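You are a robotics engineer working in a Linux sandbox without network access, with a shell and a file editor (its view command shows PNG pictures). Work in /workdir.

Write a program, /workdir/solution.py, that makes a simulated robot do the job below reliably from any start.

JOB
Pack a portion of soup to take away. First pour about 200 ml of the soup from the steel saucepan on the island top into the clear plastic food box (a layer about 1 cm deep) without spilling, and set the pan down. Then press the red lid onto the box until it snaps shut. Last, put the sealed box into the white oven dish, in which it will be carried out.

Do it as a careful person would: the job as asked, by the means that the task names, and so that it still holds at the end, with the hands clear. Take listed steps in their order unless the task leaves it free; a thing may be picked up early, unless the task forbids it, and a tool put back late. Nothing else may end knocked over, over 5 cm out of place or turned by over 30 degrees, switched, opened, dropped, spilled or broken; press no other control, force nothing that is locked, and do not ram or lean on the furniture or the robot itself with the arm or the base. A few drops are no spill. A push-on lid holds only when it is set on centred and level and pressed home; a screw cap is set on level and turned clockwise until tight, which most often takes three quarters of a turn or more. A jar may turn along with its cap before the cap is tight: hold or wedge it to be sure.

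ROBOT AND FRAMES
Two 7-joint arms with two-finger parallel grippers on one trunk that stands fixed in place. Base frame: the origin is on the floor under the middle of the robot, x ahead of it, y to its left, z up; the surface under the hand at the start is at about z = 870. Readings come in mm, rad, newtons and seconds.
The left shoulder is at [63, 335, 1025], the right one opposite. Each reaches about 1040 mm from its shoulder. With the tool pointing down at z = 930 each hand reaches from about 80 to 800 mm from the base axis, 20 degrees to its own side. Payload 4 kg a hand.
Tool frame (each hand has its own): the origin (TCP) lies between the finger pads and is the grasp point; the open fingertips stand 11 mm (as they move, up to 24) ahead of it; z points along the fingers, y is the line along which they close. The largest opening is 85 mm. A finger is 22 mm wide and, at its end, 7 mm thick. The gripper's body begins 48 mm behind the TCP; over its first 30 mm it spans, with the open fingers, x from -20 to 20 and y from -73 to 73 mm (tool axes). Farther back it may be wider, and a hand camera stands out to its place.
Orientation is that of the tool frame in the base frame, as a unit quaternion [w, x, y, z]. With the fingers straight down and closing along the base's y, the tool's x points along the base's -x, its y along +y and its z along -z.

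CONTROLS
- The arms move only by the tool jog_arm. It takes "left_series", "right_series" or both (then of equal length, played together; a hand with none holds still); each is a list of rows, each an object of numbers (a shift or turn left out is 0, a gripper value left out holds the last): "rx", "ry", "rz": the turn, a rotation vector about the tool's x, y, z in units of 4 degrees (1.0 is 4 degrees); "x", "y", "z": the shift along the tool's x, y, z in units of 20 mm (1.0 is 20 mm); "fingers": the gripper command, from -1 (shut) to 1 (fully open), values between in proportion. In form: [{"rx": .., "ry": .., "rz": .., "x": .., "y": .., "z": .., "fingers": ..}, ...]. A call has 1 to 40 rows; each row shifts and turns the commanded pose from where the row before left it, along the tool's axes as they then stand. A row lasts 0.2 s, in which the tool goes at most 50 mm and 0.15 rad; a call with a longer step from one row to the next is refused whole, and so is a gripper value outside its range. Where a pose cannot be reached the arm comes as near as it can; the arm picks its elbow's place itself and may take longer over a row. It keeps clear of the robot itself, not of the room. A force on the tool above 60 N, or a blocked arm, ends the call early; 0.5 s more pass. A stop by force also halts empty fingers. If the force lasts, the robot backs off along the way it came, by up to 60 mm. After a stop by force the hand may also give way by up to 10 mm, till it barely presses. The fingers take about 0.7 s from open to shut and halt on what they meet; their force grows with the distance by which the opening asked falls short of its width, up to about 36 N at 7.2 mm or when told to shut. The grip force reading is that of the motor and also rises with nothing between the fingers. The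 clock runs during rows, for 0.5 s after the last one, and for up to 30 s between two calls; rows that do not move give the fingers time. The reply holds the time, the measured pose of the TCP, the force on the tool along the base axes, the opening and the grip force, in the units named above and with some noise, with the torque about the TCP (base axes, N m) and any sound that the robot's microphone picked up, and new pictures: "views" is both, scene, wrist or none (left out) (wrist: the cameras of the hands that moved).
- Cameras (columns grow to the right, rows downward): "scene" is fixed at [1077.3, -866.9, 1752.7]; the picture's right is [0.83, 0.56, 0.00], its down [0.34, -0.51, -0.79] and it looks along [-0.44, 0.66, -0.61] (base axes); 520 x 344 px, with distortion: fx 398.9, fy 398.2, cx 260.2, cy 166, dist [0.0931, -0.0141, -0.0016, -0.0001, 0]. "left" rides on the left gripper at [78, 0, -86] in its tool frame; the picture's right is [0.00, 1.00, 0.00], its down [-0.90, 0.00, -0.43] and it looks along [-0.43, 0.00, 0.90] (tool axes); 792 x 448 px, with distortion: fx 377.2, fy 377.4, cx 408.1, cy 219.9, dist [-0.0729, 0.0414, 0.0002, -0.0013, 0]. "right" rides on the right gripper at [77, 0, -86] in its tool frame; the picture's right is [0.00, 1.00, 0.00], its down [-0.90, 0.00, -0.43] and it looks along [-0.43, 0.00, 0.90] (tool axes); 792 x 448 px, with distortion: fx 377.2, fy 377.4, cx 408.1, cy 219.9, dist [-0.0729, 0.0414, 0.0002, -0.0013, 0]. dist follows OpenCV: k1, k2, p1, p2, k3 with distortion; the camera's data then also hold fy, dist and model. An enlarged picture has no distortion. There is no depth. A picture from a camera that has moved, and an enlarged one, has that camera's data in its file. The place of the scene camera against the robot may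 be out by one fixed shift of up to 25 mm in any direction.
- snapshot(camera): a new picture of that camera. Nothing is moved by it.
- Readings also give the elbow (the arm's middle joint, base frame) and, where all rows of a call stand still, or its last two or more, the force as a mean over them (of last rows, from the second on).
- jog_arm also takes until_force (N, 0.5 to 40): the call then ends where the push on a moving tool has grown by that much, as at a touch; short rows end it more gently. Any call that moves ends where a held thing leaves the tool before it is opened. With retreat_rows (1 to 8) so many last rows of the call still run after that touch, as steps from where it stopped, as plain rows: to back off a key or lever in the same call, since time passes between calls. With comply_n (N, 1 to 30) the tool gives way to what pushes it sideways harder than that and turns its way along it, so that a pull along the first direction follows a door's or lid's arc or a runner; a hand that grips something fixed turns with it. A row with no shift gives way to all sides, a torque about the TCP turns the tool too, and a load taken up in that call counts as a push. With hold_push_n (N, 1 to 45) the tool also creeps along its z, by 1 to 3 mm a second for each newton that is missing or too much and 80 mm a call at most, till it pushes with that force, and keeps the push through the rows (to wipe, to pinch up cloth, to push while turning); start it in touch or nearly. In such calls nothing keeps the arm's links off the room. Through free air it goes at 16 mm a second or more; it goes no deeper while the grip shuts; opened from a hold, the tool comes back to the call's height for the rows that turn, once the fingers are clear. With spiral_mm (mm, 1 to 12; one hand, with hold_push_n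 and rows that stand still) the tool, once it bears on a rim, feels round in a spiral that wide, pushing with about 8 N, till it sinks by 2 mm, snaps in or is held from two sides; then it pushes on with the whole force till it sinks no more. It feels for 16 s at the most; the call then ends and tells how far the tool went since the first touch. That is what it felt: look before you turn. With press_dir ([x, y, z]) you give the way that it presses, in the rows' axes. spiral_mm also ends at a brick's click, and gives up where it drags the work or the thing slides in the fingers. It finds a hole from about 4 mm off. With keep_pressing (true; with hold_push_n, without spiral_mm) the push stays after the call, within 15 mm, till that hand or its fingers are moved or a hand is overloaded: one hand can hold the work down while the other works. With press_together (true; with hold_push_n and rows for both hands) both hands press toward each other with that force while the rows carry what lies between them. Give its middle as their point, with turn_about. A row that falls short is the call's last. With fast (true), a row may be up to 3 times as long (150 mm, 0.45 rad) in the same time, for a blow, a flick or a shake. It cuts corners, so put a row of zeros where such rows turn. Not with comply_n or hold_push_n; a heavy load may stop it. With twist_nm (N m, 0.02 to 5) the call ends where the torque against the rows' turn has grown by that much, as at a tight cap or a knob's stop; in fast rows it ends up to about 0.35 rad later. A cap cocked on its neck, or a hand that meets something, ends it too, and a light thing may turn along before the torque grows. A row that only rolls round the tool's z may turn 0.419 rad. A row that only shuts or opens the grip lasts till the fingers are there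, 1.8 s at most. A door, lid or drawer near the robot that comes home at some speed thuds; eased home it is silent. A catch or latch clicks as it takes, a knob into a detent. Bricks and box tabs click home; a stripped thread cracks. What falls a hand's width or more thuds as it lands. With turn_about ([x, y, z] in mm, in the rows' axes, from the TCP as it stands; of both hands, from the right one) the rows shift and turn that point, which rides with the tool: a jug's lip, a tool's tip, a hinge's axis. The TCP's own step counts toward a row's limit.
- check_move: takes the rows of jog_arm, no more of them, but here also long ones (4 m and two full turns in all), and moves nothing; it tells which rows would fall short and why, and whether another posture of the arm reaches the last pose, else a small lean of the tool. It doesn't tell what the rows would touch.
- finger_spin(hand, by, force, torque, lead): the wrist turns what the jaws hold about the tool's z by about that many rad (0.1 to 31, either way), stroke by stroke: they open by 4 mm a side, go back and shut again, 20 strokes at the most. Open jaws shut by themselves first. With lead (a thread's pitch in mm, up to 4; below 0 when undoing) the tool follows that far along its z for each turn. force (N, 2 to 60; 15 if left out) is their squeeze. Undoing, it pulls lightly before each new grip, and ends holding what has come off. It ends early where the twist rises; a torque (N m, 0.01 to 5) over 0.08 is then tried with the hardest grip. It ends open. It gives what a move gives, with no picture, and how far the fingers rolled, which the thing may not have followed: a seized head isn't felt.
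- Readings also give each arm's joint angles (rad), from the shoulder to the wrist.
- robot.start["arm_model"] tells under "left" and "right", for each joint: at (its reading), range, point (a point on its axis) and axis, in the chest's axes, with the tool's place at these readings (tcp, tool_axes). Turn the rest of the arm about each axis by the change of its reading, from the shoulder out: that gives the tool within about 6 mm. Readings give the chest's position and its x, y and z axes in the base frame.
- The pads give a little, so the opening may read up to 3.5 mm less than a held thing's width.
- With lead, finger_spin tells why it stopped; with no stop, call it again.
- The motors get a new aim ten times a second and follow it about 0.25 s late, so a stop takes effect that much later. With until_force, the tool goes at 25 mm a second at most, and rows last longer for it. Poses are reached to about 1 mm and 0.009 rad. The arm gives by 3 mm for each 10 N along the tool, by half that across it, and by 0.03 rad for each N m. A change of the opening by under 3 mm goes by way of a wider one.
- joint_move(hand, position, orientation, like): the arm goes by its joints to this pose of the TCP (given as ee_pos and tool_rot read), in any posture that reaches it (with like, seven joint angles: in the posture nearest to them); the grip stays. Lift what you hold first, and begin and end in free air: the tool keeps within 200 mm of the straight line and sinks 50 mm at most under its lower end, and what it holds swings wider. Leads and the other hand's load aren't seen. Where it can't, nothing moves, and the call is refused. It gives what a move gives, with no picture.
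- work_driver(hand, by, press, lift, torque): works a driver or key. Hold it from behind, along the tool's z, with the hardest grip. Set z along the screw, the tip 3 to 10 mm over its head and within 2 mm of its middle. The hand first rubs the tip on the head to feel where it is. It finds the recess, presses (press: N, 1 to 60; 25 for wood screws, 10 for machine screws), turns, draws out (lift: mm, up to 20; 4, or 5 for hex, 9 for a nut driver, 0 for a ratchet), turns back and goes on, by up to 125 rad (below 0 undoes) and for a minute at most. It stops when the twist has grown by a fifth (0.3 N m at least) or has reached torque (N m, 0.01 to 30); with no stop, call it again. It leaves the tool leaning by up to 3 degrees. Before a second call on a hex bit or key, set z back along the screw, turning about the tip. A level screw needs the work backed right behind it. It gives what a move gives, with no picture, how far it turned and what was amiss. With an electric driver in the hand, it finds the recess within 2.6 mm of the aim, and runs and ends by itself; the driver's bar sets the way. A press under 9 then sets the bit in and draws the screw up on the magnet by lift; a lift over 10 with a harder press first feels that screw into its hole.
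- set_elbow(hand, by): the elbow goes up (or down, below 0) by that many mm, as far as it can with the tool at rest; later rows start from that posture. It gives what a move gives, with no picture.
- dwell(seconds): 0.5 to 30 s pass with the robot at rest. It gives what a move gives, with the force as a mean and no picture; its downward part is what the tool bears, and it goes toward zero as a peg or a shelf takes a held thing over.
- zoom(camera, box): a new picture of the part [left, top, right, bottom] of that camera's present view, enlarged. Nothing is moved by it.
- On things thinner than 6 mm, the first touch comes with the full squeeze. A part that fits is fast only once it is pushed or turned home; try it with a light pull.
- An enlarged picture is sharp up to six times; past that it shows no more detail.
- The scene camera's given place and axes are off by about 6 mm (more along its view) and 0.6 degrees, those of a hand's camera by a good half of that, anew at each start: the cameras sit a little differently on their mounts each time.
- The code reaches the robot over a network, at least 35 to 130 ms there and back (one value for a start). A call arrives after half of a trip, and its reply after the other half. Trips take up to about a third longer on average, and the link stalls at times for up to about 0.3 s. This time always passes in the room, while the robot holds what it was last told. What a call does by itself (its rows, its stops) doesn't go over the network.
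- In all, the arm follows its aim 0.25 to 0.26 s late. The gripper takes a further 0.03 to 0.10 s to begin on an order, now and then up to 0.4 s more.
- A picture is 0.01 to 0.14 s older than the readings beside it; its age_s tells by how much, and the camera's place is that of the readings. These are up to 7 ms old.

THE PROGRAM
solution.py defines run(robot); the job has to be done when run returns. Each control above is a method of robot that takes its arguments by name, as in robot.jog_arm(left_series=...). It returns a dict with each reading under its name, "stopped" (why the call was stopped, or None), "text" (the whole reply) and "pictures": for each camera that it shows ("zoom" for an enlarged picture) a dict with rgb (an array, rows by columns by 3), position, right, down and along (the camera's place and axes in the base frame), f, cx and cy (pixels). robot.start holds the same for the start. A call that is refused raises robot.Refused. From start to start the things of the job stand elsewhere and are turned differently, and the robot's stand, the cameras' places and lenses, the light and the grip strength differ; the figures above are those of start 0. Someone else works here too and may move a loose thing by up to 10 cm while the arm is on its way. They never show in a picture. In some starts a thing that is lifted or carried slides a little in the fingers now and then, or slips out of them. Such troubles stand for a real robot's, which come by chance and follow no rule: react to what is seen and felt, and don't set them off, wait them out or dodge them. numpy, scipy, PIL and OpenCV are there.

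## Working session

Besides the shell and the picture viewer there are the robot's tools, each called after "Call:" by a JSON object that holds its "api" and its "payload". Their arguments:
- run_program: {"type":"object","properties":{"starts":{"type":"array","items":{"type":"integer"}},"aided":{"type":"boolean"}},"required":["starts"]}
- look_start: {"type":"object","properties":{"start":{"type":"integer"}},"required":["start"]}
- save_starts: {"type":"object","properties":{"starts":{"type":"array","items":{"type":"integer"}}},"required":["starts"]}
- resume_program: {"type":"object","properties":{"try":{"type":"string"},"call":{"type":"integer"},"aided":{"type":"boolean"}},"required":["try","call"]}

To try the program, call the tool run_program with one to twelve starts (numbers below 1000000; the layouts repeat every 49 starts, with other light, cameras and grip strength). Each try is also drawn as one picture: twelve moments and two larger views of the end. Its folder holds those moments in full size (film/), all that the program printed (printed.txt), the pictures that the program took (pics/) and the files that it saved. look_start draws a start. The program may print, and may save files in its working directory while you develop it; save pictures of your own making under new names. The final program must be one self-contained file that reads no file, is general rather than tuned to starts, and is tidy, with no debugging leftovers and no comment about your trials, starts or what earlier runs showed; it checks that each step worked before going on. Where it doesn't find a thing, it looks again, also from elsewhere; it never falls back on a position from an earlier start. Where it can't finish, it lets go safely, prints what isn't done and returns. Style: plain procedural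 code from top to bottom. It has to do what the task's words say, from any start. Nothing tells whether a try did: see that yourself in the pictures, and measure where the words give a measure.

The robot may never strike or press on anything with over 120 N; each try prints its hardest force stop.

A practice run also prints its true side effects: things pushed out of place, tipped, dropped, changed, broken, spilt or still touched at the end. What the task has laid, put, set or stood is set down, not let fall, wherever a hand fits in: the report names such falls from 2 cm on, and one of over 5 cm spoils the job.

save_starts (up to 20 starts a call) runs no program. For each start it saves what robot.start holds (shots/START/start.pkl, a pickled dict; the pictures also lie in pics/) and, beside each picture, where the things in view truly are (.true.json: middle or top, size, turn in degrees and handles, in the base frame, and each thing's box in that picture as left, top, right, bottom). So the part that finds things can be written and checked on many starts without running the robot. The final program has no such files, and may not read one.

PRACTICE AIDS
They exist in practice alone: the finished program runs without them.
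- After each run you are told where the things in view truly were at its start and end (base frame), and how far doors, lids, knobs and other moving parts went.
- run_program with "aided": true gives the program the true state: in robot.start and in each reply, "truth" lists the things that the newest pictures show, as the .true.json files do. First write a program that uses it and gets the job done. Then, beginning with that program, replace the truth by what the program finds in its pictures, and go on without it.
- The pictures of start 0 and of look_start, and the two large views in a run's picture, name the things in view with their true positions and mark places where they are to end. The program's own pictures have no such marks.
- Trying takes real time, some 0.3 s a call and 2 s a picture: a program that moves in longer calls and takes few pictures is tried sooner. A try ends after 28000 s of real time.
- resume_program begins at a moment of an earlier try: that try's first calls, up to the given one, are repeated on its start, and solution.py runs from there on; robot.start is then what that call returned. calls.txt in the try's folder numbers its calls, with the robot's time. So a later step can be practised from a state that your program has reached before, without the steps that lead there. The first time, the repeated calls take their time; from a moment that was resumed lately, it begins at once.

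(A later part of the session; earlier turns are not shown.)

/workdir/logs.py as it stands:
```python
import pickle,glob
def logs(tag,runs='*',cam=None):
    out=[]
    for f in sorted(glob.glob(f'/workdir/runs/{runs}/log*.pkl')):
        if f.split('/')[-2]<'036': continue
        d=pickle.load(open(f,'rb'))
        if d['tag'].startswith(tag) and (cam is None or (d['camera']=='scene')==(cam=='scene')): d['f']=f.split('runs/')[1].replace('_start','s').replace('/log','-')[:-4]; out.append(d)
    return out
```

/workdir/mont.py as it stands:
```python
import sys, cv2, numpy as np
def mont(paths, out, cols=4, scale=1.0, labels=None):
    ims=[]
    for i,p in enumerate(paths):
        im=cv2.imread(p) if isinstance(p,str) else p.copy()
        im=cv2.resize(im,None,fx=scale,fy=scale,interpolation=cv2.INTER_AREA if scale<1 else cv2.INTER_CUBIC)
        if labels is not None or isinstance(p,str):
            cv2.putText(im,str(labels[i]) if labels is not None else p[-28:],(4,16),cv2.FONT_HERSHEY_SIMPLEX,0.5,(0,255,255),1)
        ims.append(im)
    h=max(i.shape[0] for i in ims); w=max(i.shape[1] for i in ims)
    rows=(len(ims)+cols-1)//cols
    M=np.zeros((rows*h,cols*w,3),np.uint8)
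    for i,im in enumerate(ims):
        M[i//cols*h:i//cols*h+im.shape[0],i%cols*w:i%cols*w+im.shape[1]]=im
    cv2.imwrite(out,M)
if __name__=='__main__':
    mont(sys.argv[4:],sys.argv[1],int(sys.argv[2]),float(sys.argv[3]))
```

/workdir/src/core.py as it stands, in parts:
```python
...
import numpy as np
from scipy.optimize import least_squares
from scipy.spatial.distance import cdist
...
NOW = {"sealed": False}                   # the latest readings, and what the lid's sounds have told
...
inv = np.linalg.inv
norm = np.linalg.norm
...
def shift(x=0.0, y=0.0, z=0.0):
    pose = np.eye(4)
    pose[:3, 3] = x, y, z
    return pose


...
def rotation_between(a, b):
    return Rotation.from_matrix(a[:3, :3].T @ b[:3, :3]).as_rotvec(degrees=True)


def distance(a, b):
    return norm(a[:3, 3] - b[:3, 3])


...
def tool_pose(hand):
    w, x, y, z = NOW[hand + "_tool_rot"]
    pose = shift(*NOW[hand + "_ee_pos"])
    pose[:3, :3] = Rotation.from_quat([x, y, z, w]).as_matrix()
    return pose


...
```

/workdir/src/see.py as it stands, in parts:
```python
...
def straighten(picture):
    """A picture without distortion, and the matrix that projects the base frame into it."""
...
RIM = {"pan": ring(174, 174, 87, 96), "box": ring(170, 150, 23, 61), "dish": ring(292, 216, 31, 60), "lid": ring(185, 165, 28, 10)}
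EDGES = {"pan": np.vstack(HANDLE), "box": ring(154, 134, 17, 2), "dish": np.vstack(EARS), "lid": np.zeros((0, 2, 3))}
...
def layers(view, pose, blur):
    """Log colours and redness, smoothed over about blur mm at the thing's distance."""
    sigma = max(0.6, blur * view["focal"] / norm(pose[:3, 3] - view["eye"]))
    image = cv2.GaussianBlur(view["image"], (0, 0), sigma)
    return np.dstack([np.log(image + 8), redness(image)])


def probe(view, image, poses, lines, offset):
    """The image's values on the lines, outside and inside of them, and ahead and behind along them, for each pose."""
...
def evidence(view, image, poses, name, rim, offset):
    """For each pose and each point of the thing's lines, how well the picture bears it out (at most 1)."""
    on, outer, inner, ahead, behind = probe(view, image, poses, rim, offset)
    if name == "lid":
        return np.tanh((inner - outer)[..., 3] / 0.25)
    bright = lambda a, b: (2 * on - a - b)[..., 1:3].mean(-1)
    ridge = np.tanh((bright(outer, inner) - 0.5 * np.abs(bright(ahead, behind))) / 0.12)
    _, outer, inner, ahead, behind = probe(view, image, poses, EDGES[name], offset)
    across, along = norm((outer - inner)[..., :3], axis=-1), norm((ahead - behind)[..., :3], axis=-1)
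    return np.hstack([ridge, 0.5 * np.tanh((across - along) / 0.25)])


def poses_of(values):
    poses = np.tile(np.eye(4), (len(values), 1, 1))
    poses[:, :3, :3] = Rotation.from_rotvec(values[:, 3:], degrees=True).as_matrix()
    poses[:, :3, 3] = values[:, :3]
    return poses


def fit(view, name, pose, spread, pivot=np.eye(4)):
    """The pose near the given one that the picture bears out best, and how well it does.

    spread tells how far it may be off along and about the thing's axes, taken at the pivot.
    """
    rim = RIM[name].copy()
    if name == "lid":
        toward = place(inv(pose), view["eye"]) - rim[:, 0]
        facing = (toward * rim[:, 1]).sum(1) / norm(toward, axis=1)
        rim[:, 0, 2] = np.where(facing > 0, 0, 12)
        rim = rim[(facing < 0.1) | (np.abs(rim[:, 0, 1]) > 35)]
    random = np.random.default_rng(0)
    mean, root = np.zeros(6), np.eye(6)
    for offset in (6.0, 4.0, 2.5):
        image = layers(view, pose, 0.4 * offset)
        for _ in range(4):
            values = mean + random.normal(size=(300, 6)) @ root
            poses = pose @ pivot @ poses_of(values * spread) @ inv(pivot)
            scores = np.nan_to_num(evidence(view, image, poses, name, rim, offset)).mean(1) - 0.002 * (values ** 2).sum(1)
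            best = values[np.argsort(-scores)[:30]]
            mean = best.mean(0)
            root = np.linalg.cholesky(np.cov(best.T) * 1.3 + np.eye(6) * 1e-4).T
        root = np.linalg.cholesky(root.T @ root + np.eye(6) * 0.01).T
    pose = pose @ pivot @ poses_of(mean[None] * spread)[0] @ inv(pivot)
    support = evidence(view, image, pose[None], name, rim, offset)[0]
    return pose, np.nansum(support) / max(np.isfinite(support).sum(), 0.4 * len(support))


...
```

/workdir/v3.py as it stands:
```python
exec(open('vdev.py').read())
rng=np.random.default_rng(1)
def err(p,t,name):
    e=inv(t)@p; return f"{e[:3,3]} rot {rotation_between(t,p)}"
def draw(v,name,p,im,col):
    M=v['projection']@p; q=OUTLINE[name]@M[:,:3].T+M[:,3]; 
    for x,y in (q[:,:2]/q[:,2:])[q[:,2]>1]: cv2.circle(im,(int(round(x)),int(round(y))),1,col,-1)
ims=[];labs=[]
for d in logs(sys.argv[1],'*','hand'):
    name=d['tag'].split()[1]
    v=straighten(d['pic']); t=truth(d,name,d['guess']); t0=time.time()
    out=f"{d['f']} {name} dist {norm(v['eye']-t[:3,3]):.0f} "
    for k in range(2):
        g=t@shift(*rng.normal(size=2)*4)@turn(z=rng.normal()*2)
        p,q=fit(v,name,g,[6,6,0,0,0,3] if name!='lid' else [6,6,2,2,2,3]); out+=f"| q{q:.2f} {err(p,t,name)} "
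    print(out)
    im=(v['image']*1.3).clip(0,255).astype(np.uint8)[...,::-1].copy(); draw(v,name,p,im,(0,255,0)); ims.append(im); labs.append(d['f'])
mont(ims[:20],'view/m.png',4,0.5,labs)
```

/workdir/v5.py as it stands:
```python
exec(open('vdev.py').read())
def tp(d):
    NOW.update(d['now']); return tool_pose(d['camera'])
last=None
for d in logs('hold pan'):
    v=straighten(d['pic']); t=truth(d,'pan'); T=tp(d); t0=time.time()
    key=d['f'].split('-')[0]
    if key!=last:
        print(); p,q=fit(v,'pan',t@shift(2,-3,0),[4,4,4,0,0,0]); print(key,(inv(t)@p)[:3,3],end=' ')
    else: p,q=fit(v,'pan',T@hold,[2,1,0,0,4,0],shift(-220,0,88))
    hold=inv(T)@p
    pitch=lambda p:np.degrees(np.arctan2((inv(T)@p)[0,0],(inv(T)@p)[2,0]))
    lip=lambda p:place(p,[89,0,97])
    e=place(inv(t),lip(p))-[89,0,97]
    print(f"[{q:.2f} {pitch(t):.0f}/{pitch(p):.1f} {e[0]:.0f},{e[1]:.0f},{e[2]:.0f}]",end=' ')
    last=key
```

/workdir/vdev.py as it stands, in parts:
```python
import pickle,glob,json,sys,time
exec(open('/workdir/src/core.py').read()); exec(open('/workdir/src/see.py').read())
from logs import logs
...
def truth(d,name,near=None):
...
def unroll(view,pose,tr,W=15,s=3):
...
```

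```bash
cd /workdir && python3 -c "
import scipy,cv2,numpy;print(scipy.__version__,cv2.__version__,numpy.__version__)"; cp src/see.py src/see_v1.py; python3 - <<'EOF'
s=open('/workdir/src/see.py').read()
a=s.index("    random = np.random.default_rng(0)"); b=s.index("    support = evidence(")
new='''    free = np.diag(spread)[np.array(spread) > 0]
    poses = lambda values: pose @ pivot @ poses_of(values @ free) @ inv(pivot)
    image = layers(view, pose, 1.0)
    cost = lambda values: 0.002 * (values ** 2).sum(0) - np.nan_to_num(evidence(view, image, poses(values.T), name, rim, 2.5)).mean(1)
    first = np.random.default_rng(0).normal(size=(600, len(free))).clip(-4, 4)
    first[0] = 0
    best = differential_evolution(cost, [(-4, 4)] * len(free), init=first[np.argsort(cost(first.T))[:60]], seed=0,
                                  maxiter=40, tol=0.002, polish=False, updating="deferred", vectorized=True)
    pose, offset = poses(best.x[None])[0], 2.5
'''
open('/workdir/src/see.py','w').write(s[:a]+new+s[b:])
s=open('/workdir/src/core.py').read()
open('/workdir/src/core.py','w').write(s.replace('import least_squares','import differential_evolution'))
EOF
sed -i 's/\[2,1,0,0,4,0\]/[2,1,0,0,4,0.5]/' v5.py; time python3 v5.py;  time python3 v3.py "measure pan"; python3 v3.py "measure box" | head -30
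```

```text
1.16.1 4.12.0 2.3.5

036s2 [-1.  -1.9 -3.9] [0.59 51/51.3 -1,-2,-4] [0.76 42/42.4 -1,-4,-0] [0.79 41/41.8 -1,-6,-2] [0.80 41/41.6 -1,-5,-3] [0.83 41/41.1 -1,-8,-5] [0.83 41/41.1 -1,-6,-5] [0.83 41/41.1 -1,-7,-5] [0.83 41/41.1 -0,-6,-5] [0.82 41/41.1 -1,-7,-4] [0.83 41/41.1 -1,-6,-4] [0.83 41/41.1 -1,-7,-6] [0.83 41/41.1 -0,-7,-5] [0.83 41/41.0 -1,-6,-4] [0.82 41/41.1 -1,-7,-5] [0.82 41/41.1 -1,-5,-6] [0.82 41/41.1 -1,-5,-4] [0.82 41/41.1 -1,-8,-6] [0.82 41/41.1 -1,-8,-3] [0.82 41/41.1 -1,-8,-3] [0.82 41/41.1 -1,-7,-4] [0.82 41/41.1 -1,-5,-6] [0.83 41/40.9 -1,-5,-6] [0.79 41/41.6 -1,-4,-0] [0.78 41/41.4 -1,-4,-1] 
036s7 [-1.6 -0.8 -0.2] [0.58 51/51.3 -2,-1,-0] [0.58 51/51.4 -3,-0,2] [0.59 51/50.7 -3,-2,-0] [0.58 51/50.6 -2,-2,-2] [0.57 51/51.1 -2,-4,2] [0.57 50/50.8 -3,-3,2] [0.58 51/51.1 -2,-4,0] [0.59 51/51.2 -2,-3,-0] [0.59 51/51.2 -2,-3,2] [0.59 51/51.4 -3,-1,3] [0.60 51/51.6 -2,2,3] [0.60 51/51.5 -2,-2,4] [0.60 51/51.5 -3,2,4] [0.60 51/51.5 -2,0,3] [0.59 51/51.2 -2,-1,2] [0.59 51/51.4 -2,2,3] [0.60 51/51.6 -2,-1,4] [0.60 51/51.5 -2,1,4] [0.59 51/50.6 -2,1,-2] [0.59 51/50.5 -1,-1,-1] [0.60 51/50.6 -1,1,-1] [0.60 51/50.5 -2,-1,-2] [0.60 51/50.5 -1,0,-1] [0.58 51/51.4 -2,1,4] [0.59 51/51.6 -2,-1,5] [0.59 51/50.9 -0,0,-1] 
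038s0 [-2.4  3.6 -2.6] [0.62 51/51.4 -2,4,-3] [0.60 51/51.5 -3,3,1] [0.60 51/51.2 -3,3,-1] [0.62 51/50.8 -3,1,-3] [0.62 51/50.8 -3,1,-3] [0.62 51/50.7 -2,1,-3] [0.62 51/50.7 -2,2,-4] [0.62 51/50.8 -2,-0,-4] [0.62 51/50.8 -2,2,-3] [0.62 50/50.8 -3,1,-1] [0.62 51/50.8 -2,0,-4] [0.62 51/50.8 -2,3,-4] [0.61 51/50.8 -3,1,-4] [0.61 51/50.9 -2,-2,-4] [0.62 51/50.8 -2,-3,-5] [0.61 51/50.8 -2,-2,-2] [0.62 51/50.8 -2,-1,-3] [0.62 51/50.9 -2,-3,-3] [0.61 51/50.8 -2,-1,-3] [0.61 51/50.9 -2,-1,-3] [0.61 51/50.8 -2,0,-3] [0.62 51/50.8 -2,1,-4] [0.60 51/51.4 -4,2,1] [0.60 51/51.3 -3,-0,-2] 
038s21 [ 2.7  3.3 -5.4] [0.62 51/51.5 3,3,-5] [0.57 43/45.3 -1,-10,8] [0.82 41/41.7 2,1,-2] [0.82 41/41.7 2,1,-3] [0.83 41/41.7 1,3,-2] [0.82 41/41.7 2,5,-3] [0.82 41/41.6 2,2,-2] [0.83 41/41.6 2,2,-4] [0.82 41/41.5 1,1,-2] [0.82 41/41.5 2,2,-3] [0.82 40/41.5 1,3,-1] [0.82 41/41.5 1,1,-3] [0.80 41/41.5 1,2,-3] [0.80 41/41.4 1,-0,-2] [0.79 40/41.3 2,2,-2] [0.80 41/41.3 1,5,-2] [0.79 40/41.2 1,2,-2] [0.79 41/41.4 2,1,-2] [0.80 41/41.4 1,4,-3] [0.80 40/41.3 1,5,-2] [0.84 35/35.2 1,6,-3] 
038s38 [-1.   1.9 -2.9] [0.56 52/51.6 -1,2,-3] [0.59 51/50.4 -1,2,-7] [0.56 51/53.1 -4,-3,8] [0.56 51/53.1 -3,-2,9] [0.58 51/52.6 -4,0,7] [0.58 51/52.5 -3,-2,6] [0.59 51/52.6 -3,-2,7] [0.59 51/52.6 -3,-1,5] [0.59 51/52.7 -4,-2,7] [0.59 51/52.5 -4,1,5] [0.58 51/52.3 -4,1,4] [0.58 51/52.4 -3,-2,5] [0.57 51/52.3 -3,-1,4] [0.58 51/52.4 -3,-1,4] [0.57 51/52.5 -3,1,5] [0.58 51/52.4 -3,2,5] [0.58 51/52.3 -3,2,5] [0.58 51/52.3 -3,1,3] [0.57 51/52.4 -3,2,5] [0.58 50/52.4 -3,0,6] [0.58 51/52.5 -3,-1,4] [0.58 51/52.4 -3,-1,5] [0.56 51/52.4 -3,0,6] [0.57 51/52.2 -3,2,4] [0.57 51/52.7 -4,2,8] [0.59 51/52.9 -4,-1,8] [0.52 51/53.4 -4,-2,11] 
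038s8 [-4.1 -4.3 -0.4] [0.57 51/51.4 -4,-4,-0] [0.62 50/50.8 -5,-5,1] [0.62 51/51.0 -5,-6,-0] [0.62 51/50.8 -4,-4,-0] [0.62 51/50.6 -5,-6,-2] [0.62 51/50.8 -4,-7,-2] [0.62 51/50.9 -4,-5,1] [0.62 51/51.1 -4,-4,1] [0.62 51/50.7 -4,-4,-0] [0.62 51/50.7 -4,-4,-1] [0.62 51/50.6 -3,-3,-2] [0.60 51/50.7 -3,-3,-1] [0.60 51/50.6 -3,-5,-2] [0.60 51/50.7 -4,-4,-0] [0.60 51/50.8 -4,-4,-1] [0.59 51/50.7 -4,-6,-1] [0.59 51/50.8 -4,-6,-2] [0.59 50/50.6 -4,-4,-1] [0.59 51/50.6 -4,-3,-2] [0.62 51/50.7 -4,-5,-3] [0.62 51/50.6 -5,-3,-0] [0.61 51/51.2 -5,-2,1] 036s2-005 pan dist 329 | q0.53 [-1.1 -1.6  0. ] rot [0.  0.  0.7] | q0.54 [-1.1 -1.6  0. ] rot [0.  0.  0.6] 
036s2-006 pan dist 256 | q0.65 [-0.  -3.3  0. ] rot [ 0.   0.  -0.2] | q0.65 [-0.  -3.3  0. ] rot [ 0.   0.  -0.2] 
036s25-005 pan dist 342 | q0.40 [ 2.5 -0.4  0. ] rot [ 0.   0.  -0.3] | q0.40 [ 2.5 -0.4  0. ] rot [ 0.   0.  -0.3] 
036s7-005 pan dist 341 | q0.53 [-2.2 -3.5  0. ] rot [0.  0.  1.4] | q0.60 [ -1.7 -12.    0. ] rot [0.  0.  5.9] 
036s7-008 pan dist 330 | q0.62 [0.7 0.2 0. ] rot [ 0.  0. -0.] | q0.62 [0.8 0.2 0. ] rot [ 0.  0. -0.] 
036s7-009 pan dist 256 | q0.85 [-0.5 -0.2  0. ] rot [0.  0.  0.1] | q0.85 [-0.7 -0.1  0. ] rot [0.  0.  0.1] 
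038s0-005 pan dist 328 | q0.85 [-1.6  4.4  0. ] rot [ 0.  0. -0.] | q0.85 [-1.5  4.4  0. ] rot [ 0.   0.  -0.1] 
038s0-006 pan dist 258 | q0.86 [-2.7  4.1  0. ] rot [0.  0.  0.3] | q0.86 [-2.7  4.2  0. ] rot [0.  0.  0.2] 
038s21-012 pan dist 330 | q0.41 [1.5 4.6 0. ] rot [0.  0.  0.5] | q0.41 [1.5 4.6 0. ] rot [0.  0.  0.5] 
038s21-013 pan dist 257 | q0.58 [1.6 2.4 0. ] rot [0.  0.  0.3] | q0.58 [1.6 2.4 0. ] rot [0.  0.  0.2] 
038s25-005 pan dist 342 | q0.39 [ 2.4 -0.7  0. ] rot [ 0.  0. -2.] | q0.39 [ 2.4 -0.6  0. ] rot [ 0.  0. -2.] 
038s38-005 pan dist 342 | q0.42 [ 2.4 -4.4  0. ] rot [ 0.   0.  -0.6] | q0.43 [ 1.6 -5.4  0. ] rot [0.  0.  0.1] 
038s38-008 pan dist 330 | q0.45 [-2.1  0.3  0. ] rot [ 0.   0.  -0.2] | q0.45 [-2.1  0.3  0. ] rot [ 0.   0.  -0.2] 
038s38-009 pan dist 257 | q0.72 [-2.  -1.6  0. ] rot [ 0.   0.  -0.1] | q0.72 [-2.  -1.6  0. ] rot [ 0.   0.  -0.2] 
038s8-005 pan dist 329 | q0.76 [-3.  -2.1  0. ] rot [0. 0. 1.] | q0.76 [-3.  -2.1  0. ] rot [0. 0. 1.] 
038s8-006 pan dist 256 | q0.87 [-4.4 -2.3  0. ] rot [0.  0.  0.7] | q0.87 [-4.5 -2.3  0. ] rot [0.  0.  0.7] 
036s2-010 box dist 497 | q0.41 [-0.3 -1.1  0. ] rot [ 0.   0.  -0.5] | q0.41 [-0.2 -1.2  0. ] rot [ 0.   0.  -0.5] 
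036s2-012 box dist 497 | q0.41 [-0.2 -1.2  0. ] rot [ 0.   0.  -0.5] | q0.41 [-0.2 -1.1  0. ] rot [ 0.   0.  -0.5] 
036s2-038 box dist 496 | q0.25 [-3.6  2.5  0. ] rot [0.  0.  0.5] | q0.25 [-3.5  2.5  0. ] rot [0.  0.  0.5] 
036s2-043 box dist 515 | q0.28 [-11.5   6.    0. ] rot [ 0.   0.  -0.2] | q0.28 [-11.4   6.1   0. ] rot [ 0.   0.  -0.3] 
036s2-047 box dist 521 | q0.27 [-12.2   6.5   0. ] rot [0.  0.  0.1] | q0.27 [-12.1   6.5   0. ] rot [ 0.   0.  -0.1] 
036s2-051 box dist 528 | q0.25 [11.5  7.2  0. ] rot [0.  0.  0.2] | q0.25 [11.4  7.2  0. ] rot [0.  0.  0.2] 
036s2-055 box dist 530 | q0.21 [-12. -12.   0.] rot [ 0.   0.  -0.2] | q0.24 [-12.3   6.6   0. ] rot [ 0.   0.  -0.3] 
036s2-059 box dist 540 | q0.24 [-11.6   6.4   0. ] rot [ 0.   0.  -0.4] | q0.24 [-11.6   6.5   0. ] rot [ 0.   0.  -0.5] 
036s7-013 box dist 496 | q0.36 [4.5 4.4 0. ] rot [0.  0.  0.1] | q0.36 [4.4 4.3 0. ] rot [0.  0.  0.2] 
036s7-015 box dist 496 | q0.37 [4.4 4.2 0. ] rot [0.  0.  0.2] | q0.37 [4.3 4.2 0. ] rot [0.  0.  0.1] 
036s7-043 box dist 497 | q0.22 [ 1.  -1.9  0. ] rot [0.  0.  1.1] | q0.22 [ 0.9 -1.8  0. ] rot [0.  0.  1.1] 
038s0-010 box dist 496 | q0.35 [-2.7  2.8  0. ] rot [ 0.   0.  -0.9] | q0.35 [-2.5  2.8  0. ] rot [ 0.   0.  -0.9] 
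038s0-012 box dist 496 | q0.37 [-2.4  2.8  0. ] rot [ 0.   0.  -0.9] | q0.37 [-2.5  2.8  0. ] rot [ 0.  0. -1.] 
038s0-038 box dist 496 | q0.42 [-4.5  5.5  0. ] rot [ 0.   0.  -0.4] | q0.42 [-4.6  5.4  0. ] rot [ 0.   0.  -0.4] 
038s0-043 box dist 496 | q0.22 [-0.9  5.8  0. ] rot [ 0.   0.  -0.6] | q0.22 [-1.   5.7  0. ] rot [ 0.   0.  -0.6] 
038s21-009 box dist 307 | q0.35 [-5.3 -1.8  0. ] rot [0.  0.  0.4] | q0.35 [-5.2 -1.8  0. ] rot [0.  0.  0.3] 
038s21-017 box dist 496 | q0.38 [3.8 0.3 0. ] rot [0.  0.  0.1] | q0.38 [3.9 0.3 0. ] rot [0.  0.  0.2] 
038s21-019 box dist 496 | q0.40 [3.9 0.1 0. ] rot [0.  0.  0.2] | q0.40 [3.9 0.1 0. ] rot [0.  0.  0.3] 
038s38-013 box dist 496 | q0.38 [-0.9  5.4  0. ] rot [0.  0.  0.2] | q0.38 [-0.9  5.4  0. ] rot [0.  0.  0.1] 
038s38-015 box dist 496 | q0.35 [-0.2  5.1  0. ] rot [ 0.   0.  -0.3] | q0.35 [-0.2  5.2  0. ] rot [ 0.   0.  -0.3] 
038s38-044 box dist 497 | q0.24 [-2.7 -6.8  0. ] rot [ 0.   0.  -0.7] | q0.24 [-3.3 -3.   0. ] rot [0.  0.  0.6] 
038s8-010 box dist 496 | q0.41 [-0.1 -0.9  0. ] rot [ 0.   0.  -0.1] | q0.41 [ 0.  -0.9  0. ] rot [ 0.  0. -0.] 
038s8-012 box dist 496 | q0.42 [ 0.  -0.9  0. ] rot [0.  0.  0.1] | q0.42 [-0. -1.  0.] rot [ 0.   0.  -0.1] 
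038s8-036 box dist 496 | q0.26 [-3.1 -5.5  0. ] rot [0.  0.  0.9] | q0.26 [-3.2 -5.6  0. ] rot [0.  0.  0.9] 
real	0m40.233s
user	0m36.174s
sys	0m3.778s

real	0m9.417s
user	0m8.304s
sys	0m0.872s
```

```bash
cd /workdir && cat > v6.py <<'EOF'
exec(open('vdev.py').read())
ims=[]
for d in logs('measure pan'):
    if d['f'] not in('036s7-005','038s38-005','038s25-005','038s21-012','038s38-008'): continue
    v=straighten(d['pic']); t=truth(d,'pan'); ims.append(unroll(v,t,RIM['pan'],20,4))
    if d['f']=='036s7-005': big=cv2.resize((v['image'][:330,370:750]*1.35).clip(0,255).astype(np.uint8)[...,::-1],None,fx=2.4,fy=2.4,interpolation=cv2.INTER_CUBIC)
u=np.vstack(ims); mont([u,big],'view/m.png',2,1.0)
EOF
python3 v6.py
```

```text
(no output)
```

View /workdir/view/m.png

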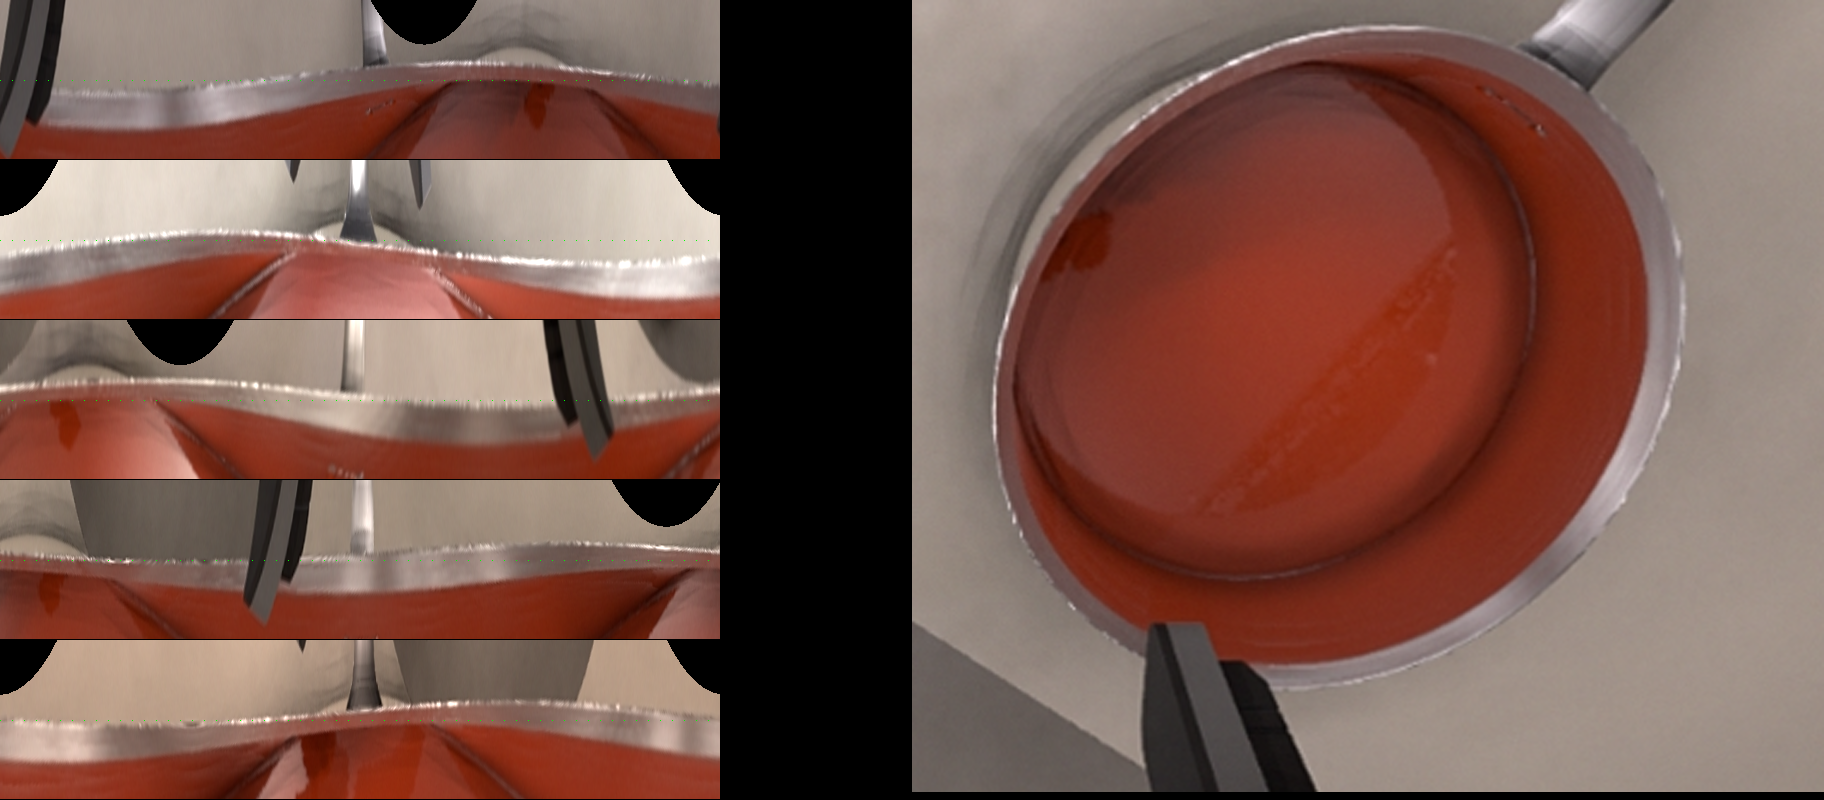

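```bash
cd /workdir && pkill -f v4.py; python3 - <<'EOF'
s=open('/workdir/src/see.py').read()
a=s.index("    bright = lambda a, b"); b=s.index("    _, outer, inner, ahead, behind = probe(view, image, poses, EDGES")
new='''    outer, inner, ahead, behind = (np.tanh((on - side)[..., 1:3].mean(-1) / 0.07) for side in (outer, inner, ahead, behind))
    ridge = (outer + inner) / 2 - np.abs(ahead + behind) / 6
'''
open('/workdir/src/see.py','w').write(s[:a]+new+s[b:])
EOF
export MALLOC_TRIM_THRESHOLD_=1000000000 MALLOC_MMAP_THRESHOLD_=1000000000 OMP_NUM_THREADS=1 OPENBLAS_NUM_THREADS=1; python3 v5.py > /tmp/a.txt &  python3 v3.py "measure pan"; python3 v3.py "measure box" | head -30; wait; cat /tmp/a.txt
```

```text
036s2-005 pan dist 329 | q0.42 [-1.  -1.6  0. ] rot [0.  0.  0.9] | q0.42 [-0.9 -1.6  0. ] rot [0.  0.  0.9] 
036s2-006 pan dist 256 | q0.45 [-0.3 -3.2  0. ] rot [ 0.   0.  -0.4] | q0.45 [-0.3 -3.2  0. ] rot [ 0.   0.  -0.3] 
036s25-005 pan dist 342 | q0.34 [1.9 5.5 0. ] rot [0.  0.  0.1] | q0.34 [1.9 5.4 0. ] rot [0.  0.  0.1] 
036s7-005 pan dist 341 | q0.38 [-2.5 -3.9  0. ] rot [0.  0.  0.8] | q0.38 [-2.5 -3.9  0. ] rot [0.  0.  0.7] 
036s7-008 pan dist 330 | q0.45 [-0.1  0.1  0. ] rot [0.  0.  0.3] | q0.45 [-0.1  0.1  0. ] rot [0.  0.  0.3] 
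036s7-009 pan dist 256 | q0.75 [-0.6 -0.   0. ] rot [0. 0. 0.] | q0.75 [-0.6 -0.1  0. ] rot [0. 0. 0.] 
038s0-005 pan dist 328 | q0.58 [-1.2  4.6  0. ] rot [0.  0.  0.4] | q0.59 [-1.2  4.6  0. ] rot [0.  0.  0.4] 
038s0-006 pan dist 258 | q0.69 [-2.  4.  0.] rot [0.  0.  0.1] | q0.69 [-2.   3.9  0. ] rot [0.  0.  0.1] 
038s21-012 pan dist 330 | q0.34 [1.1 4.6 0. ] rot [0.  0.  0.4] | q0.34 [1.1 4.7 0. ] rot [0.  0.  0.4] 
038s21-013 pan dist 257 | q0.44 [1.  2.5 0. ] rot [0.  0.  0.4] | q0.44 [1.1 2.5 0. ] rot [0.  0.  0.2] 
038s25-005 pan dist 342 | q0.29 [3.7 1.2 0. ] rot [ 0.   0.  -1.3] | q0.31 [1.  5.5 0. ] rot [0.  0.  0.2] 
038s38-005 pan dist 342 | q0.29 [ 1.5 -5.   0. ] rot [ 0.   0.  -0.7] | q0.29 [ 1.6 -4.9  0. ] rot [0.  0.  0.3] 
038s38-008 pan dist 330 | q0.34 [-2.  -2.8  0. ] rot [ 0.   0.  -0.3] | q0.34 [-1.9 -2.8  0. ] rot [ 0.   0.  -0.4] 
038s38-009 pan dist 257 | q0.53 [-2.4 -2.   0. ] rot [ 0.   0.  -0.4] | q0.53 [-2.4 -2.   0. ] rot [ 0.   0.  -0.4] 
038s8-005 pan dist 329 | q0.49 [-3.3 -2.3  0. ] rot [0. 0. 1.] | q0.49 [-3.3 -2.2  0. ] rot [0. 0. 1.] 
038s8-006 pan dist 256 | q0.55 [-4.3 -2.8  0. ] rot [0.  0.  0.9] | q0.55 [-4.3 -2.8  0. ] rot [0.  0.  0.9] 
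036s2-010 box dist 497 | q0.36 [-0.3 -1.4  0. ] rot [ 0.   0.  -0.4] | q0.36 [-0.2 -1.4  0. ] rot [ 0.   0.  -0.5] 
036s2-012 box dist 497 | q0.36 [-0.2 -1.4  0. ] rot [ 0.   0.  -0.6] | q0.36 [-0.2 -1.4  0. ] rot [ 0.   0.  -0.5] 
036s2-038 box dist 496 | q0.24 [-0.   4.1  0. ] rot [ 0.   0.  -1.1] | q0.24 [-0.4  4.3  0. ] rot [ 0.   0.  -0.1] 
036s2-043 box dist 515 | q0.18 [-12.3   6.1   0. ] rot [0.  0.  0.1] | q0.18 [-12.3   6.    0. ] rot [0.  0.  0.2] 
036s2-047 box dist 521 | q0.18 [-12.8   6.6   0. ] rot [0.  0.  0.2] | q0.18 [-12.8   6.5   0. ] rot [0.  0.  0.2] 
036s2-051 box dist 528 | q0.16 [12.6  7.3  0. ] rot [ 0.   0.  -0.1] | q0.16 [12.6  7.3  0. ] rot [ 0.   0.  -0.1] 
036s2-055 box dist 530 | q0.15 [-12.9   7.1   0. ] rot [0.  0.  0.2] | q0.15 [-12.9   7.1   0. ] rot [0.  0.  0.2] 
036s2-059 box dist 540 | q0.15 [-12.5   6.7   0. ] rot [0.  0.  0.2] | q0.15 [-12.5   6.7   0. ] rot [0.  0.  0.2] 
036s7-013 box dist 496 | q0.31 [4.2 4.  0. ] rot [0.  0.  0.3] | q0.31 [4.2 4.1 0. ] rot [0.  0.  0.2] 
036s7-015 box dist 496 | q0.32 [4.2 4.  0. ] rot [0.  0.  0.3] | q0.32 [4.1 4.  0. ] rot [0.  0.  0.2] 
036s7-043 box dist 497 | q0.16 [3.7 1.3 0. ] rot [ 0.   0.  -2.7] | q0.16 [3.7 1.4 0. ] rot [ 0.   0.  -2.7] 
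038s0-010 box dist 496 | q0.29 [-2.9  2.8  0. ] rot [ 0.   0.  -0.9] | q0.29 [-2.8  2.9  0. ] rot [ 0.   0.  -0.8] 
038s0-012 box dist 496 | q0.31 [-2.9  2.8  0. ] rot [ 0.   0.  -0.8] | q0.31 [-2.7  2.8  0. ] rot [ 0.   0.  -0.9] 
038s0-038 box dist 496 | q0.35 [-4.   5.4  0. ] rot [ 0.   0.  -0.1] | q0.35 [-4.   5.4  0. ] rot [ 0.   0.  -0.1] 
038s0-043 box dist 496 | q0.19 [-3.   6.3  0. ] rot [0.  0.  1.3] | q0.19 [-3.   6.5  0. ] rot [0.  0.  1.5] 
038s21-009 box dist 307 | q0.34 [-5.3 -1.5  0. ] rot [0.  0.  0.3] | q0.34 [-5.3 -1.5  0. ] rot [0.  0.  0.3] 
038s21-017 box dist 496 | q0.34 [4.2 0.2 0. ] rot [0.  0.  0.3] | q0.34 [4.2 0.1 0. ] rot [0.  0.  0.3] 
038s21-019 box dist 496 | q0.35 [ 4.2 -0.   0. ] rot [0.  0.  0.4] | q0.35 [ 4.2 -0.   0. ] rot [0.  0.  0.3] 
038s38-013 box dist 496 | q0.33 [-0.4  5.2  0. ] rot [ 0.   0.  -0.1] | q0.33 [-0.5  5.1  0. ] rot [ 0.  0. -0.] 
038s38-015 box dist 496 | q0.32 [-0.3  4.9  0. ] rot [ 0.   0.  -0.1] | q0.32 [-0.3  5.   0. ] rot [ 0.  0. -0.] 
038s38-044 box dist 497 | q0.20 [-3.1 -6.5  0. ] rot [0.  0.  0.4] | q0.20 [-3.1 -6.4  0. ] rot [0.  0.  0.4] 
038s8-010 box dist 496 | q0.35 [ 0.3 -0.9  0. ] rot [ 0.   0.  -0.2] | q0.35 [ 0.2 -0.9  0. ] rot [ 0.   0.  -0.1] 
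038s8-012 box dist 496 | q0.36 [ 0.3 -0.9  0. ] rot [ 0.   0.  -0.2] | q0.36 [ 0.3 -0.9  0. ] rot [ 0.   0.  -0.2] 
038s8-036 box dist 496 | q0.24 [-2.2 -4.9  0. ] rot [ 0.   0.  -0.4] | q0.24 [-2.5 -4.8  0. ] rot [ 0.   0.  -0.3] 

036s2 [-0.5 -2.1 -3. ] [0.41 51/51.3 -1,-2,-3] [0.38 42/42.4 -1,-3,0] [0.54 41/41.5 -1,-7,-2] [0.57 41/41.5 -1,-6,-2] [0.56 41/41.5 -1,-8,-2] [0.55 41/41.5 -1,-5,-2] [0.54 41/41.3 -1,-6,-3] [0.57 41/41.4 -1,-5,-3] [0.59 41/41.2 -1,-5,-3] [0.59 41/41.1 -2,-3,-2] [0.59 41/41.1 -1,-5,-4] [0.57 41/41.1 -1,-5,-4] [0.58 41/40.9 -1,-4,-4] [0.57 41/41.1 -2,-5,-5] [0.56 41/41.0 -1,-3,-5] [0.53 41/41.0 -1,-3,-4] [0.54 41/41.0 -1,-6,-5] [0.54 41/40.9 -2,-6,-3] [0.53 41/41.0 -2,-6,-3] [0.53 41/41.0 -1,-5,-3] [0.52 41/41.0 -1,-3,-6] [0.61 41/41.1 -1,-3,-4] [0.41 41/41.8 -2,-1,2] [0.42 41/41.7 -1,-1,1] 
036s7 [-0.7 -0.4  0.4] [0.44 51/51.3 -1,-0,0] [0.39 51/52.7 -3,-1,10] [0.45 51/50.7 -2,-2,1] [0.46 51/51.4 -2,-2,3] [0.44 51/51.2 -2,-2,3] [0.44 50/51.3 -3,-1,4] [0.44 51/51.5 -2,-2,3] [0.43 51/50.9 -2,-1,-1] [0.44 51/51.1 -2,-1,2] [0.43 51/51.2 -2,0,2] [0.44 51/51.2 -2,2,2] [0.44 51/51.3 -2,-3,3] [0.44 51/51.1 -3,1,2] [0.43 51/51.4 -2,-1,3] [0.42 51/51.0 -2,-2,1] [0.42 51/51.2 -2,2,3] [0.41 51/51.3 -2,-2,3] [0.43 51/51.2 -2,0,3] [0.41 51/51.3 -3,-0,2] [0.43 51/51.0 -2,-2,2] [0.43 51/51.3 -2,-0,4] [0.42 51/51.2 -3,-2,3] [0.43 51/51.2 -2,-1,3] [0.44 51/51.3 -2,-0,4] [0.44 51/51.9 -2,-3,7] [0.42 51/51.0 -0,0,-1] 
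038s0 [-2.6  3.9 -2.4] [0.43 51/51.4 -3,4,-2] [0.39 51/52.3 -3,2,5] [0.46 51/51.4 -3,3,-0] [0.44 51/51.7 -3,1,2] [0.42 51/51.1 -3,1,-1] [0.41 51/51.2 -2,1,-0] [0.41 51/50.8 -2,1,-4] [0.41 51/51.2 -3,-1,-2] [0.41 51/51.1 -2,1,-1] [0.41 50/51.1 -3,0,1] [0.41 51/50.9 -2,-0,-3] [0.41 51/51.1 -3,3,-2] [0.40 51/50.9 -3,0,-3] [0.41 51/51.2 -3,-3,-2] [0.41 51/51.0 -2,-4,-4] [0.44 51/51.3 -3,-4,0] [0.45 51/51.4 -3,-3,-0] [0.45 51/51.5 -3,-4,1] [0.45 51/51.4 -2,-3,1] [0.45 51/51.4 -2,-3,0] [0.45 51/51.4 -3,-2,1] [0.46 51/51.4 -3,-0,-1] [0.39 51/52.5 -4,-1,6] [0.41 51/51.8 -3,-1,1] 
038s21 [ 2.3  3.4 -4.9] [0.39 51/51.5 2,3,-5] [0.32 43/46.4 -2,-11,15] [0.44 41/42.3 1,1,1] [0.42 41/42.2 1,1,1] [0.42 41/42.2 0,3,1] [0.42 41/42.0 1,5,-1] [0.42 41/41.9 1,2,-0] [0.42 41/41.9 1,2,-2] [0.43 41/41.8 1,2,-0] [0.44 41/41.9 1,2,-0] [0.45 40/41.9 1,3,2] [0.47 41/41.7 1,2,-1] [0.47 41/41.6 1,2,-1] [0.48 41/41.5 0,0,-1] [0.46 40/41.4 1,2,-0] [0.46 41/41.5 0,6,-1] [0.47 40/41.4 0,2,-1] [0.46 41/41.6 1,1,-0] [0.46 41/41.7 1,4,-1] [0.47 40/41.6 1,5,1] [0.42 35/35.4 1,6,-2] 
038s38 [ 0.7 -1.8 -9.9] [0.38 52/51.6 1,-2,-10] [0.39 51/50.1 1,-2,-15] [0.39 51/51.1 -1,-1,-10] [0.42 51/51.4 0,-3,-7] [0.40 51/52.4 -2,-2,-1] [0.40 51/52.4 -1,-5,-2] [0.41 51/52.4 -2,-5,-1] [0.41 51/52.4 -1,-4,-3] [0.40 51/52.7 -2,-5,0] [0.39 51/52.6 -2,-3,-1] [0.39 51/52.6 -2,-2,-1] [0.38 51/52.6 -2,-6,-1] [0.36 51/52.5 -1,-5,-2] [0.35 51/52.5 -2,-5,-3] [0.35 51/52.6 -2,-4,-2] [0.36 51/52.6 -1,-4,-1] [0.35 51/52.6 -1,-4,-1] [0.35 51/52.6 -2,-5,-2] [0.35 51/52.7 -2,-4,-1] [0.38 50/55.0 -4,-2,13] [0.40 51/55.2 -4,-1,12] [0.40 51/55.0 -4,-2,11] [0.40 51/55.0 -3,-0,13] [0.40 51/55.1 -3,1,13] [0.43 51/54.0 -3,2,8] [0.36 51/55.5 -5,-2,16] [0.38 51/55.9 -4,-5,17] 
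038s8 [-4.2 -3.7  2.4] [0.34 51/51.4 -4,-4,2] [0.33 50/50.7 -5,-5,3] [0.46 51/50.0 -5,-6,-2] [0.45 51/49.6 -4,-5,-4] [0.42 51/49.7 -5,-6,-4] [0.41 51/49.8 -4,-7,-5] [0.39 51/49.7 -5,-5,-3] [0.39 51/49.8 -4,-4,-3] [0.41 51/49.8 -4,-4,-2] [0.41 51/49.9 -4,-5,-2] [0.39 51/49.8 -4,-3,-3] [0.38 51/49.8 -4,-3,-3] [0.36 51/49.7 -4,-4,-4] [0.36 51/49.8 -4,-4,-3] [0.37 51/49.8 -4,-4,-3] [0.36 51/49.8 -4,-5,-3] [0.37 51/50.0 -4,-6,-3] [0.37 50/49.8 -4,-4,-2] [0.36 51/49.8 -4,-3,-4] [0.44 51/49.9 -4,-4,-4] [0.34 51/50.8 -6,-1,4] [0.34 51/51.1 -5,1,3] 
```

```bash
cd /workdir && cat > v7.py <<'EOF'
exec(open('vdev.py').read())
def tp(d):
    NOW.update(d['now']); return tool_pose(d['camera'])
def variant(kind):
    def evidence(view, image, poses, name, rim, offset):
        on, outer, inner, ahead, behind = probe(view, image, poses, rim, offset)
        if kind=='gb':
            bright = lambda a, b: (2 * on - a - b)[..., 1:3].mean(-1); ridge = np.tanh((bright(outer, inner) - 0.5 * np.abs(bright(ahead, behind))) / 0.12)
        if kind=='r':
            bright = lambda a, b: (2 * on - a - b)[..., 0]; ridge = np.tanh((bright(outer, inner) - 0.5 * np.abs(bright(ahead, behind))) / 0.12)
        if kind=='r2':
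            ridge = np.tanh((2*on-outer-inner)[...,0] / 0.2)
        if kind=='rside':
            o,i = (np.tanh((on - side)[..., 0] / 0.1) for side in (outer, inner)); ridge=(o+i)/2
        if kind=='gbside':
            o,i = (np.tanh((on - side)[..., 1:3].mean(-1) / 0.1) for side in (outer, inner)); ridge=(o+i)/2
        if kind=='mix':
            o,i = (np.tanh((on - side)[..., :3] / 0.1)@[0.6,0.2,0.2] for side in (outer, inner)); ridge=(o+i)/2
        _, outer, inner, ahead, behind = probe(view, image, poses, EDGES[name], offset)
        across, along = norm((outer - inner)[..., :3], axis=-1), norm((ahead - behind)[..., :3], axis=-1)
        return np.hstack([ridge, 0.5 * np.tanh((across - along) / 0.25)])
    return evidence
H=logs('hold pan'); M=logs('measure pan')+[d for d in logs('pick pan','*','hand') if d['guess'] is not None]; B=[d for d in logs('measure box')+logs('pick box','*','hand') if d['guess'] is not None and not(d['f'].startswith('036s2-0') and d['f']>'036s2-040')]
rng=np.random.default_rng(0)
for kind in sys.argv[1:]:
    evidence=variant(kind); last=None; E=[];Q=[]
    for d in H[::2]:
        v=straighten(d['pic']); t=truth(d,'pan'); T=tp(d); key=d['f'].split('-')[0]
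        if key!=last: p,q=fit(v,'pan',t@shift(2,-3,0),[4,4,3,0,0,0])
        else: p,q=fit(v,'pan',T@hold,[2,1,0,0,4,0.5],shift(-220,0,88))
        hold=inv(T)@p; last=key; E.append(rotation_between(t,p)[1]); Q.append(q)
    print(kind,'hold pitch err rms',round(np.sqrt(np.mean(np.square(E))),2),'max',round(np.abs(E).max(),1),'q',np.percentile(Q,[0,10,50]).round(2).tolist())
    for name,L in (('pan',M),('box',B)):
        E=[];Q=[];G=[]
        for d in L:
            v=straighten(d['pic']); t=truth(d,name,d['guess'])
            if norm((t-d['guess'])[:2,3])>80: continue
            p,q=fit(v,name,t@shift(*rng.normal(size=2)*4),[6,6,0,0,0,3]); E.append([distance(p,t),abs(rotation_between(t,p)[2])]); Q.append(q)
            im=layers(v,p,1.0); ring_=np.array([p@shift(r*np.cos(a),r*np.sin(a)) for r in (7,9,11,14) for a in np.arange(0,6.28,0.2)])
            s=np.nan_to_num(evidence(v,im,np.concatenate([p[None],ring_]),name,RIM[name],2.5)).mean(1); G.append(s[1:].max()/s[0])
        E=np.array(E); print('  ',name,len(E),'err rms',np.sqrt((E**2).mean(0)),'max',E.max(0),'q',np.percentile(Q,[0,10,50]).round(2).tolist(),'second',np.percentile(G,[50,90,100]).round(2).tolist(),flush=True)
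EOF
export MALLOC_TRIM_THRESHOLD_=1000000000 MALLOC_MMAP_THRESHOLD_=1000000000 OMP_NUM_THREADS=1 OPENBLAS_NUM_THREADS=1; python3 v7.py gb r r2 > /tmp/a.txt &  python3 v7.py rside gbside mix; wait; cat /tmp/a.txt
```

```text
rside hold pitch err rms 0.92 max 2.2 q [0.3, 0.31, 0.37]
   pan 31 err rms [3.9 0.7] max [5.7 1.3] q [0.26, 0.32, 0.39] second [0.44, 0.7, 0.8]
   box 46 err rms [3.9 0.4] max [5.9 1.1] q [0.17, 0.22, 0.35] second [0.58, 0.71, 0.89]
gbside hold pitch err rms 0.69 max 1.8 q [0.36, 0.4, 0.45]
   pan 31 err rms [4.2 0.8] max [5.7 2.1] q [0.32, 0.36, 0.45] second [0.46, 0.69, 0.77]
   box 46 err rms [4.1 0.4] max [7.1 1.4] q [0.17, 0.25, 0.39] second [0.57, 0.65, 0.83]
mix hold pitch err rms 0.92 max 3.6 q [0.32, 0.34, 0.38]
   pan 31 err rms [4.  0.6] max [5.6 1.2] q [0.28, 0.33, 0.41] second [0.45, 0.67, 0.88]
   box 46 err rms [4.  0.5] max [7.1 1.6] q [0.17, 0.23, 0.37] second [0.55, 0.67, 0.87]
gb hold pitch err rms 0.94 max 2.8 q [0.57, 0.58, 0.61]
   pan 31 err rms [4.1 1. ] max [5.8 2. ] q [0.39, 0.41, 0.55] second [0.5, 0.73, 0.82]
   box 46 err rms [4.2 0.4] max [7.3 1.1] q [0.22, 0.31, 0.49] second [0.54, 0.65, 0.79]
r hold pitch err rms 0.78 max 1.7 q [0.47, 0.53, 0.57]
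   pan 31 err rms [5.4 1.1] max [14.6  2.4] q [0.29, 0.31, 0.45] second [0.44, 0.75, 0.82]
   box 46 err rms [4.  0.5] max [6.3 1.5] q [0.2, 0.29, 0.41] second [0.55, 0.69, 0.85]
r2 hold pitch err rms 0.5 max 1.3 q [0.47, 0.5, 0.56]
   pan 31 err rms [5.2 1.1] max [14.5  2.4] q [0.27, 0.32, 0.44] second [0.46, 0.73, 0.81]
   box 46 err rms [3.9 0.4] max [6.3 1.1] q [0.19, 0.25, 0.36] second [0.59, 0.7, 0.87]
```

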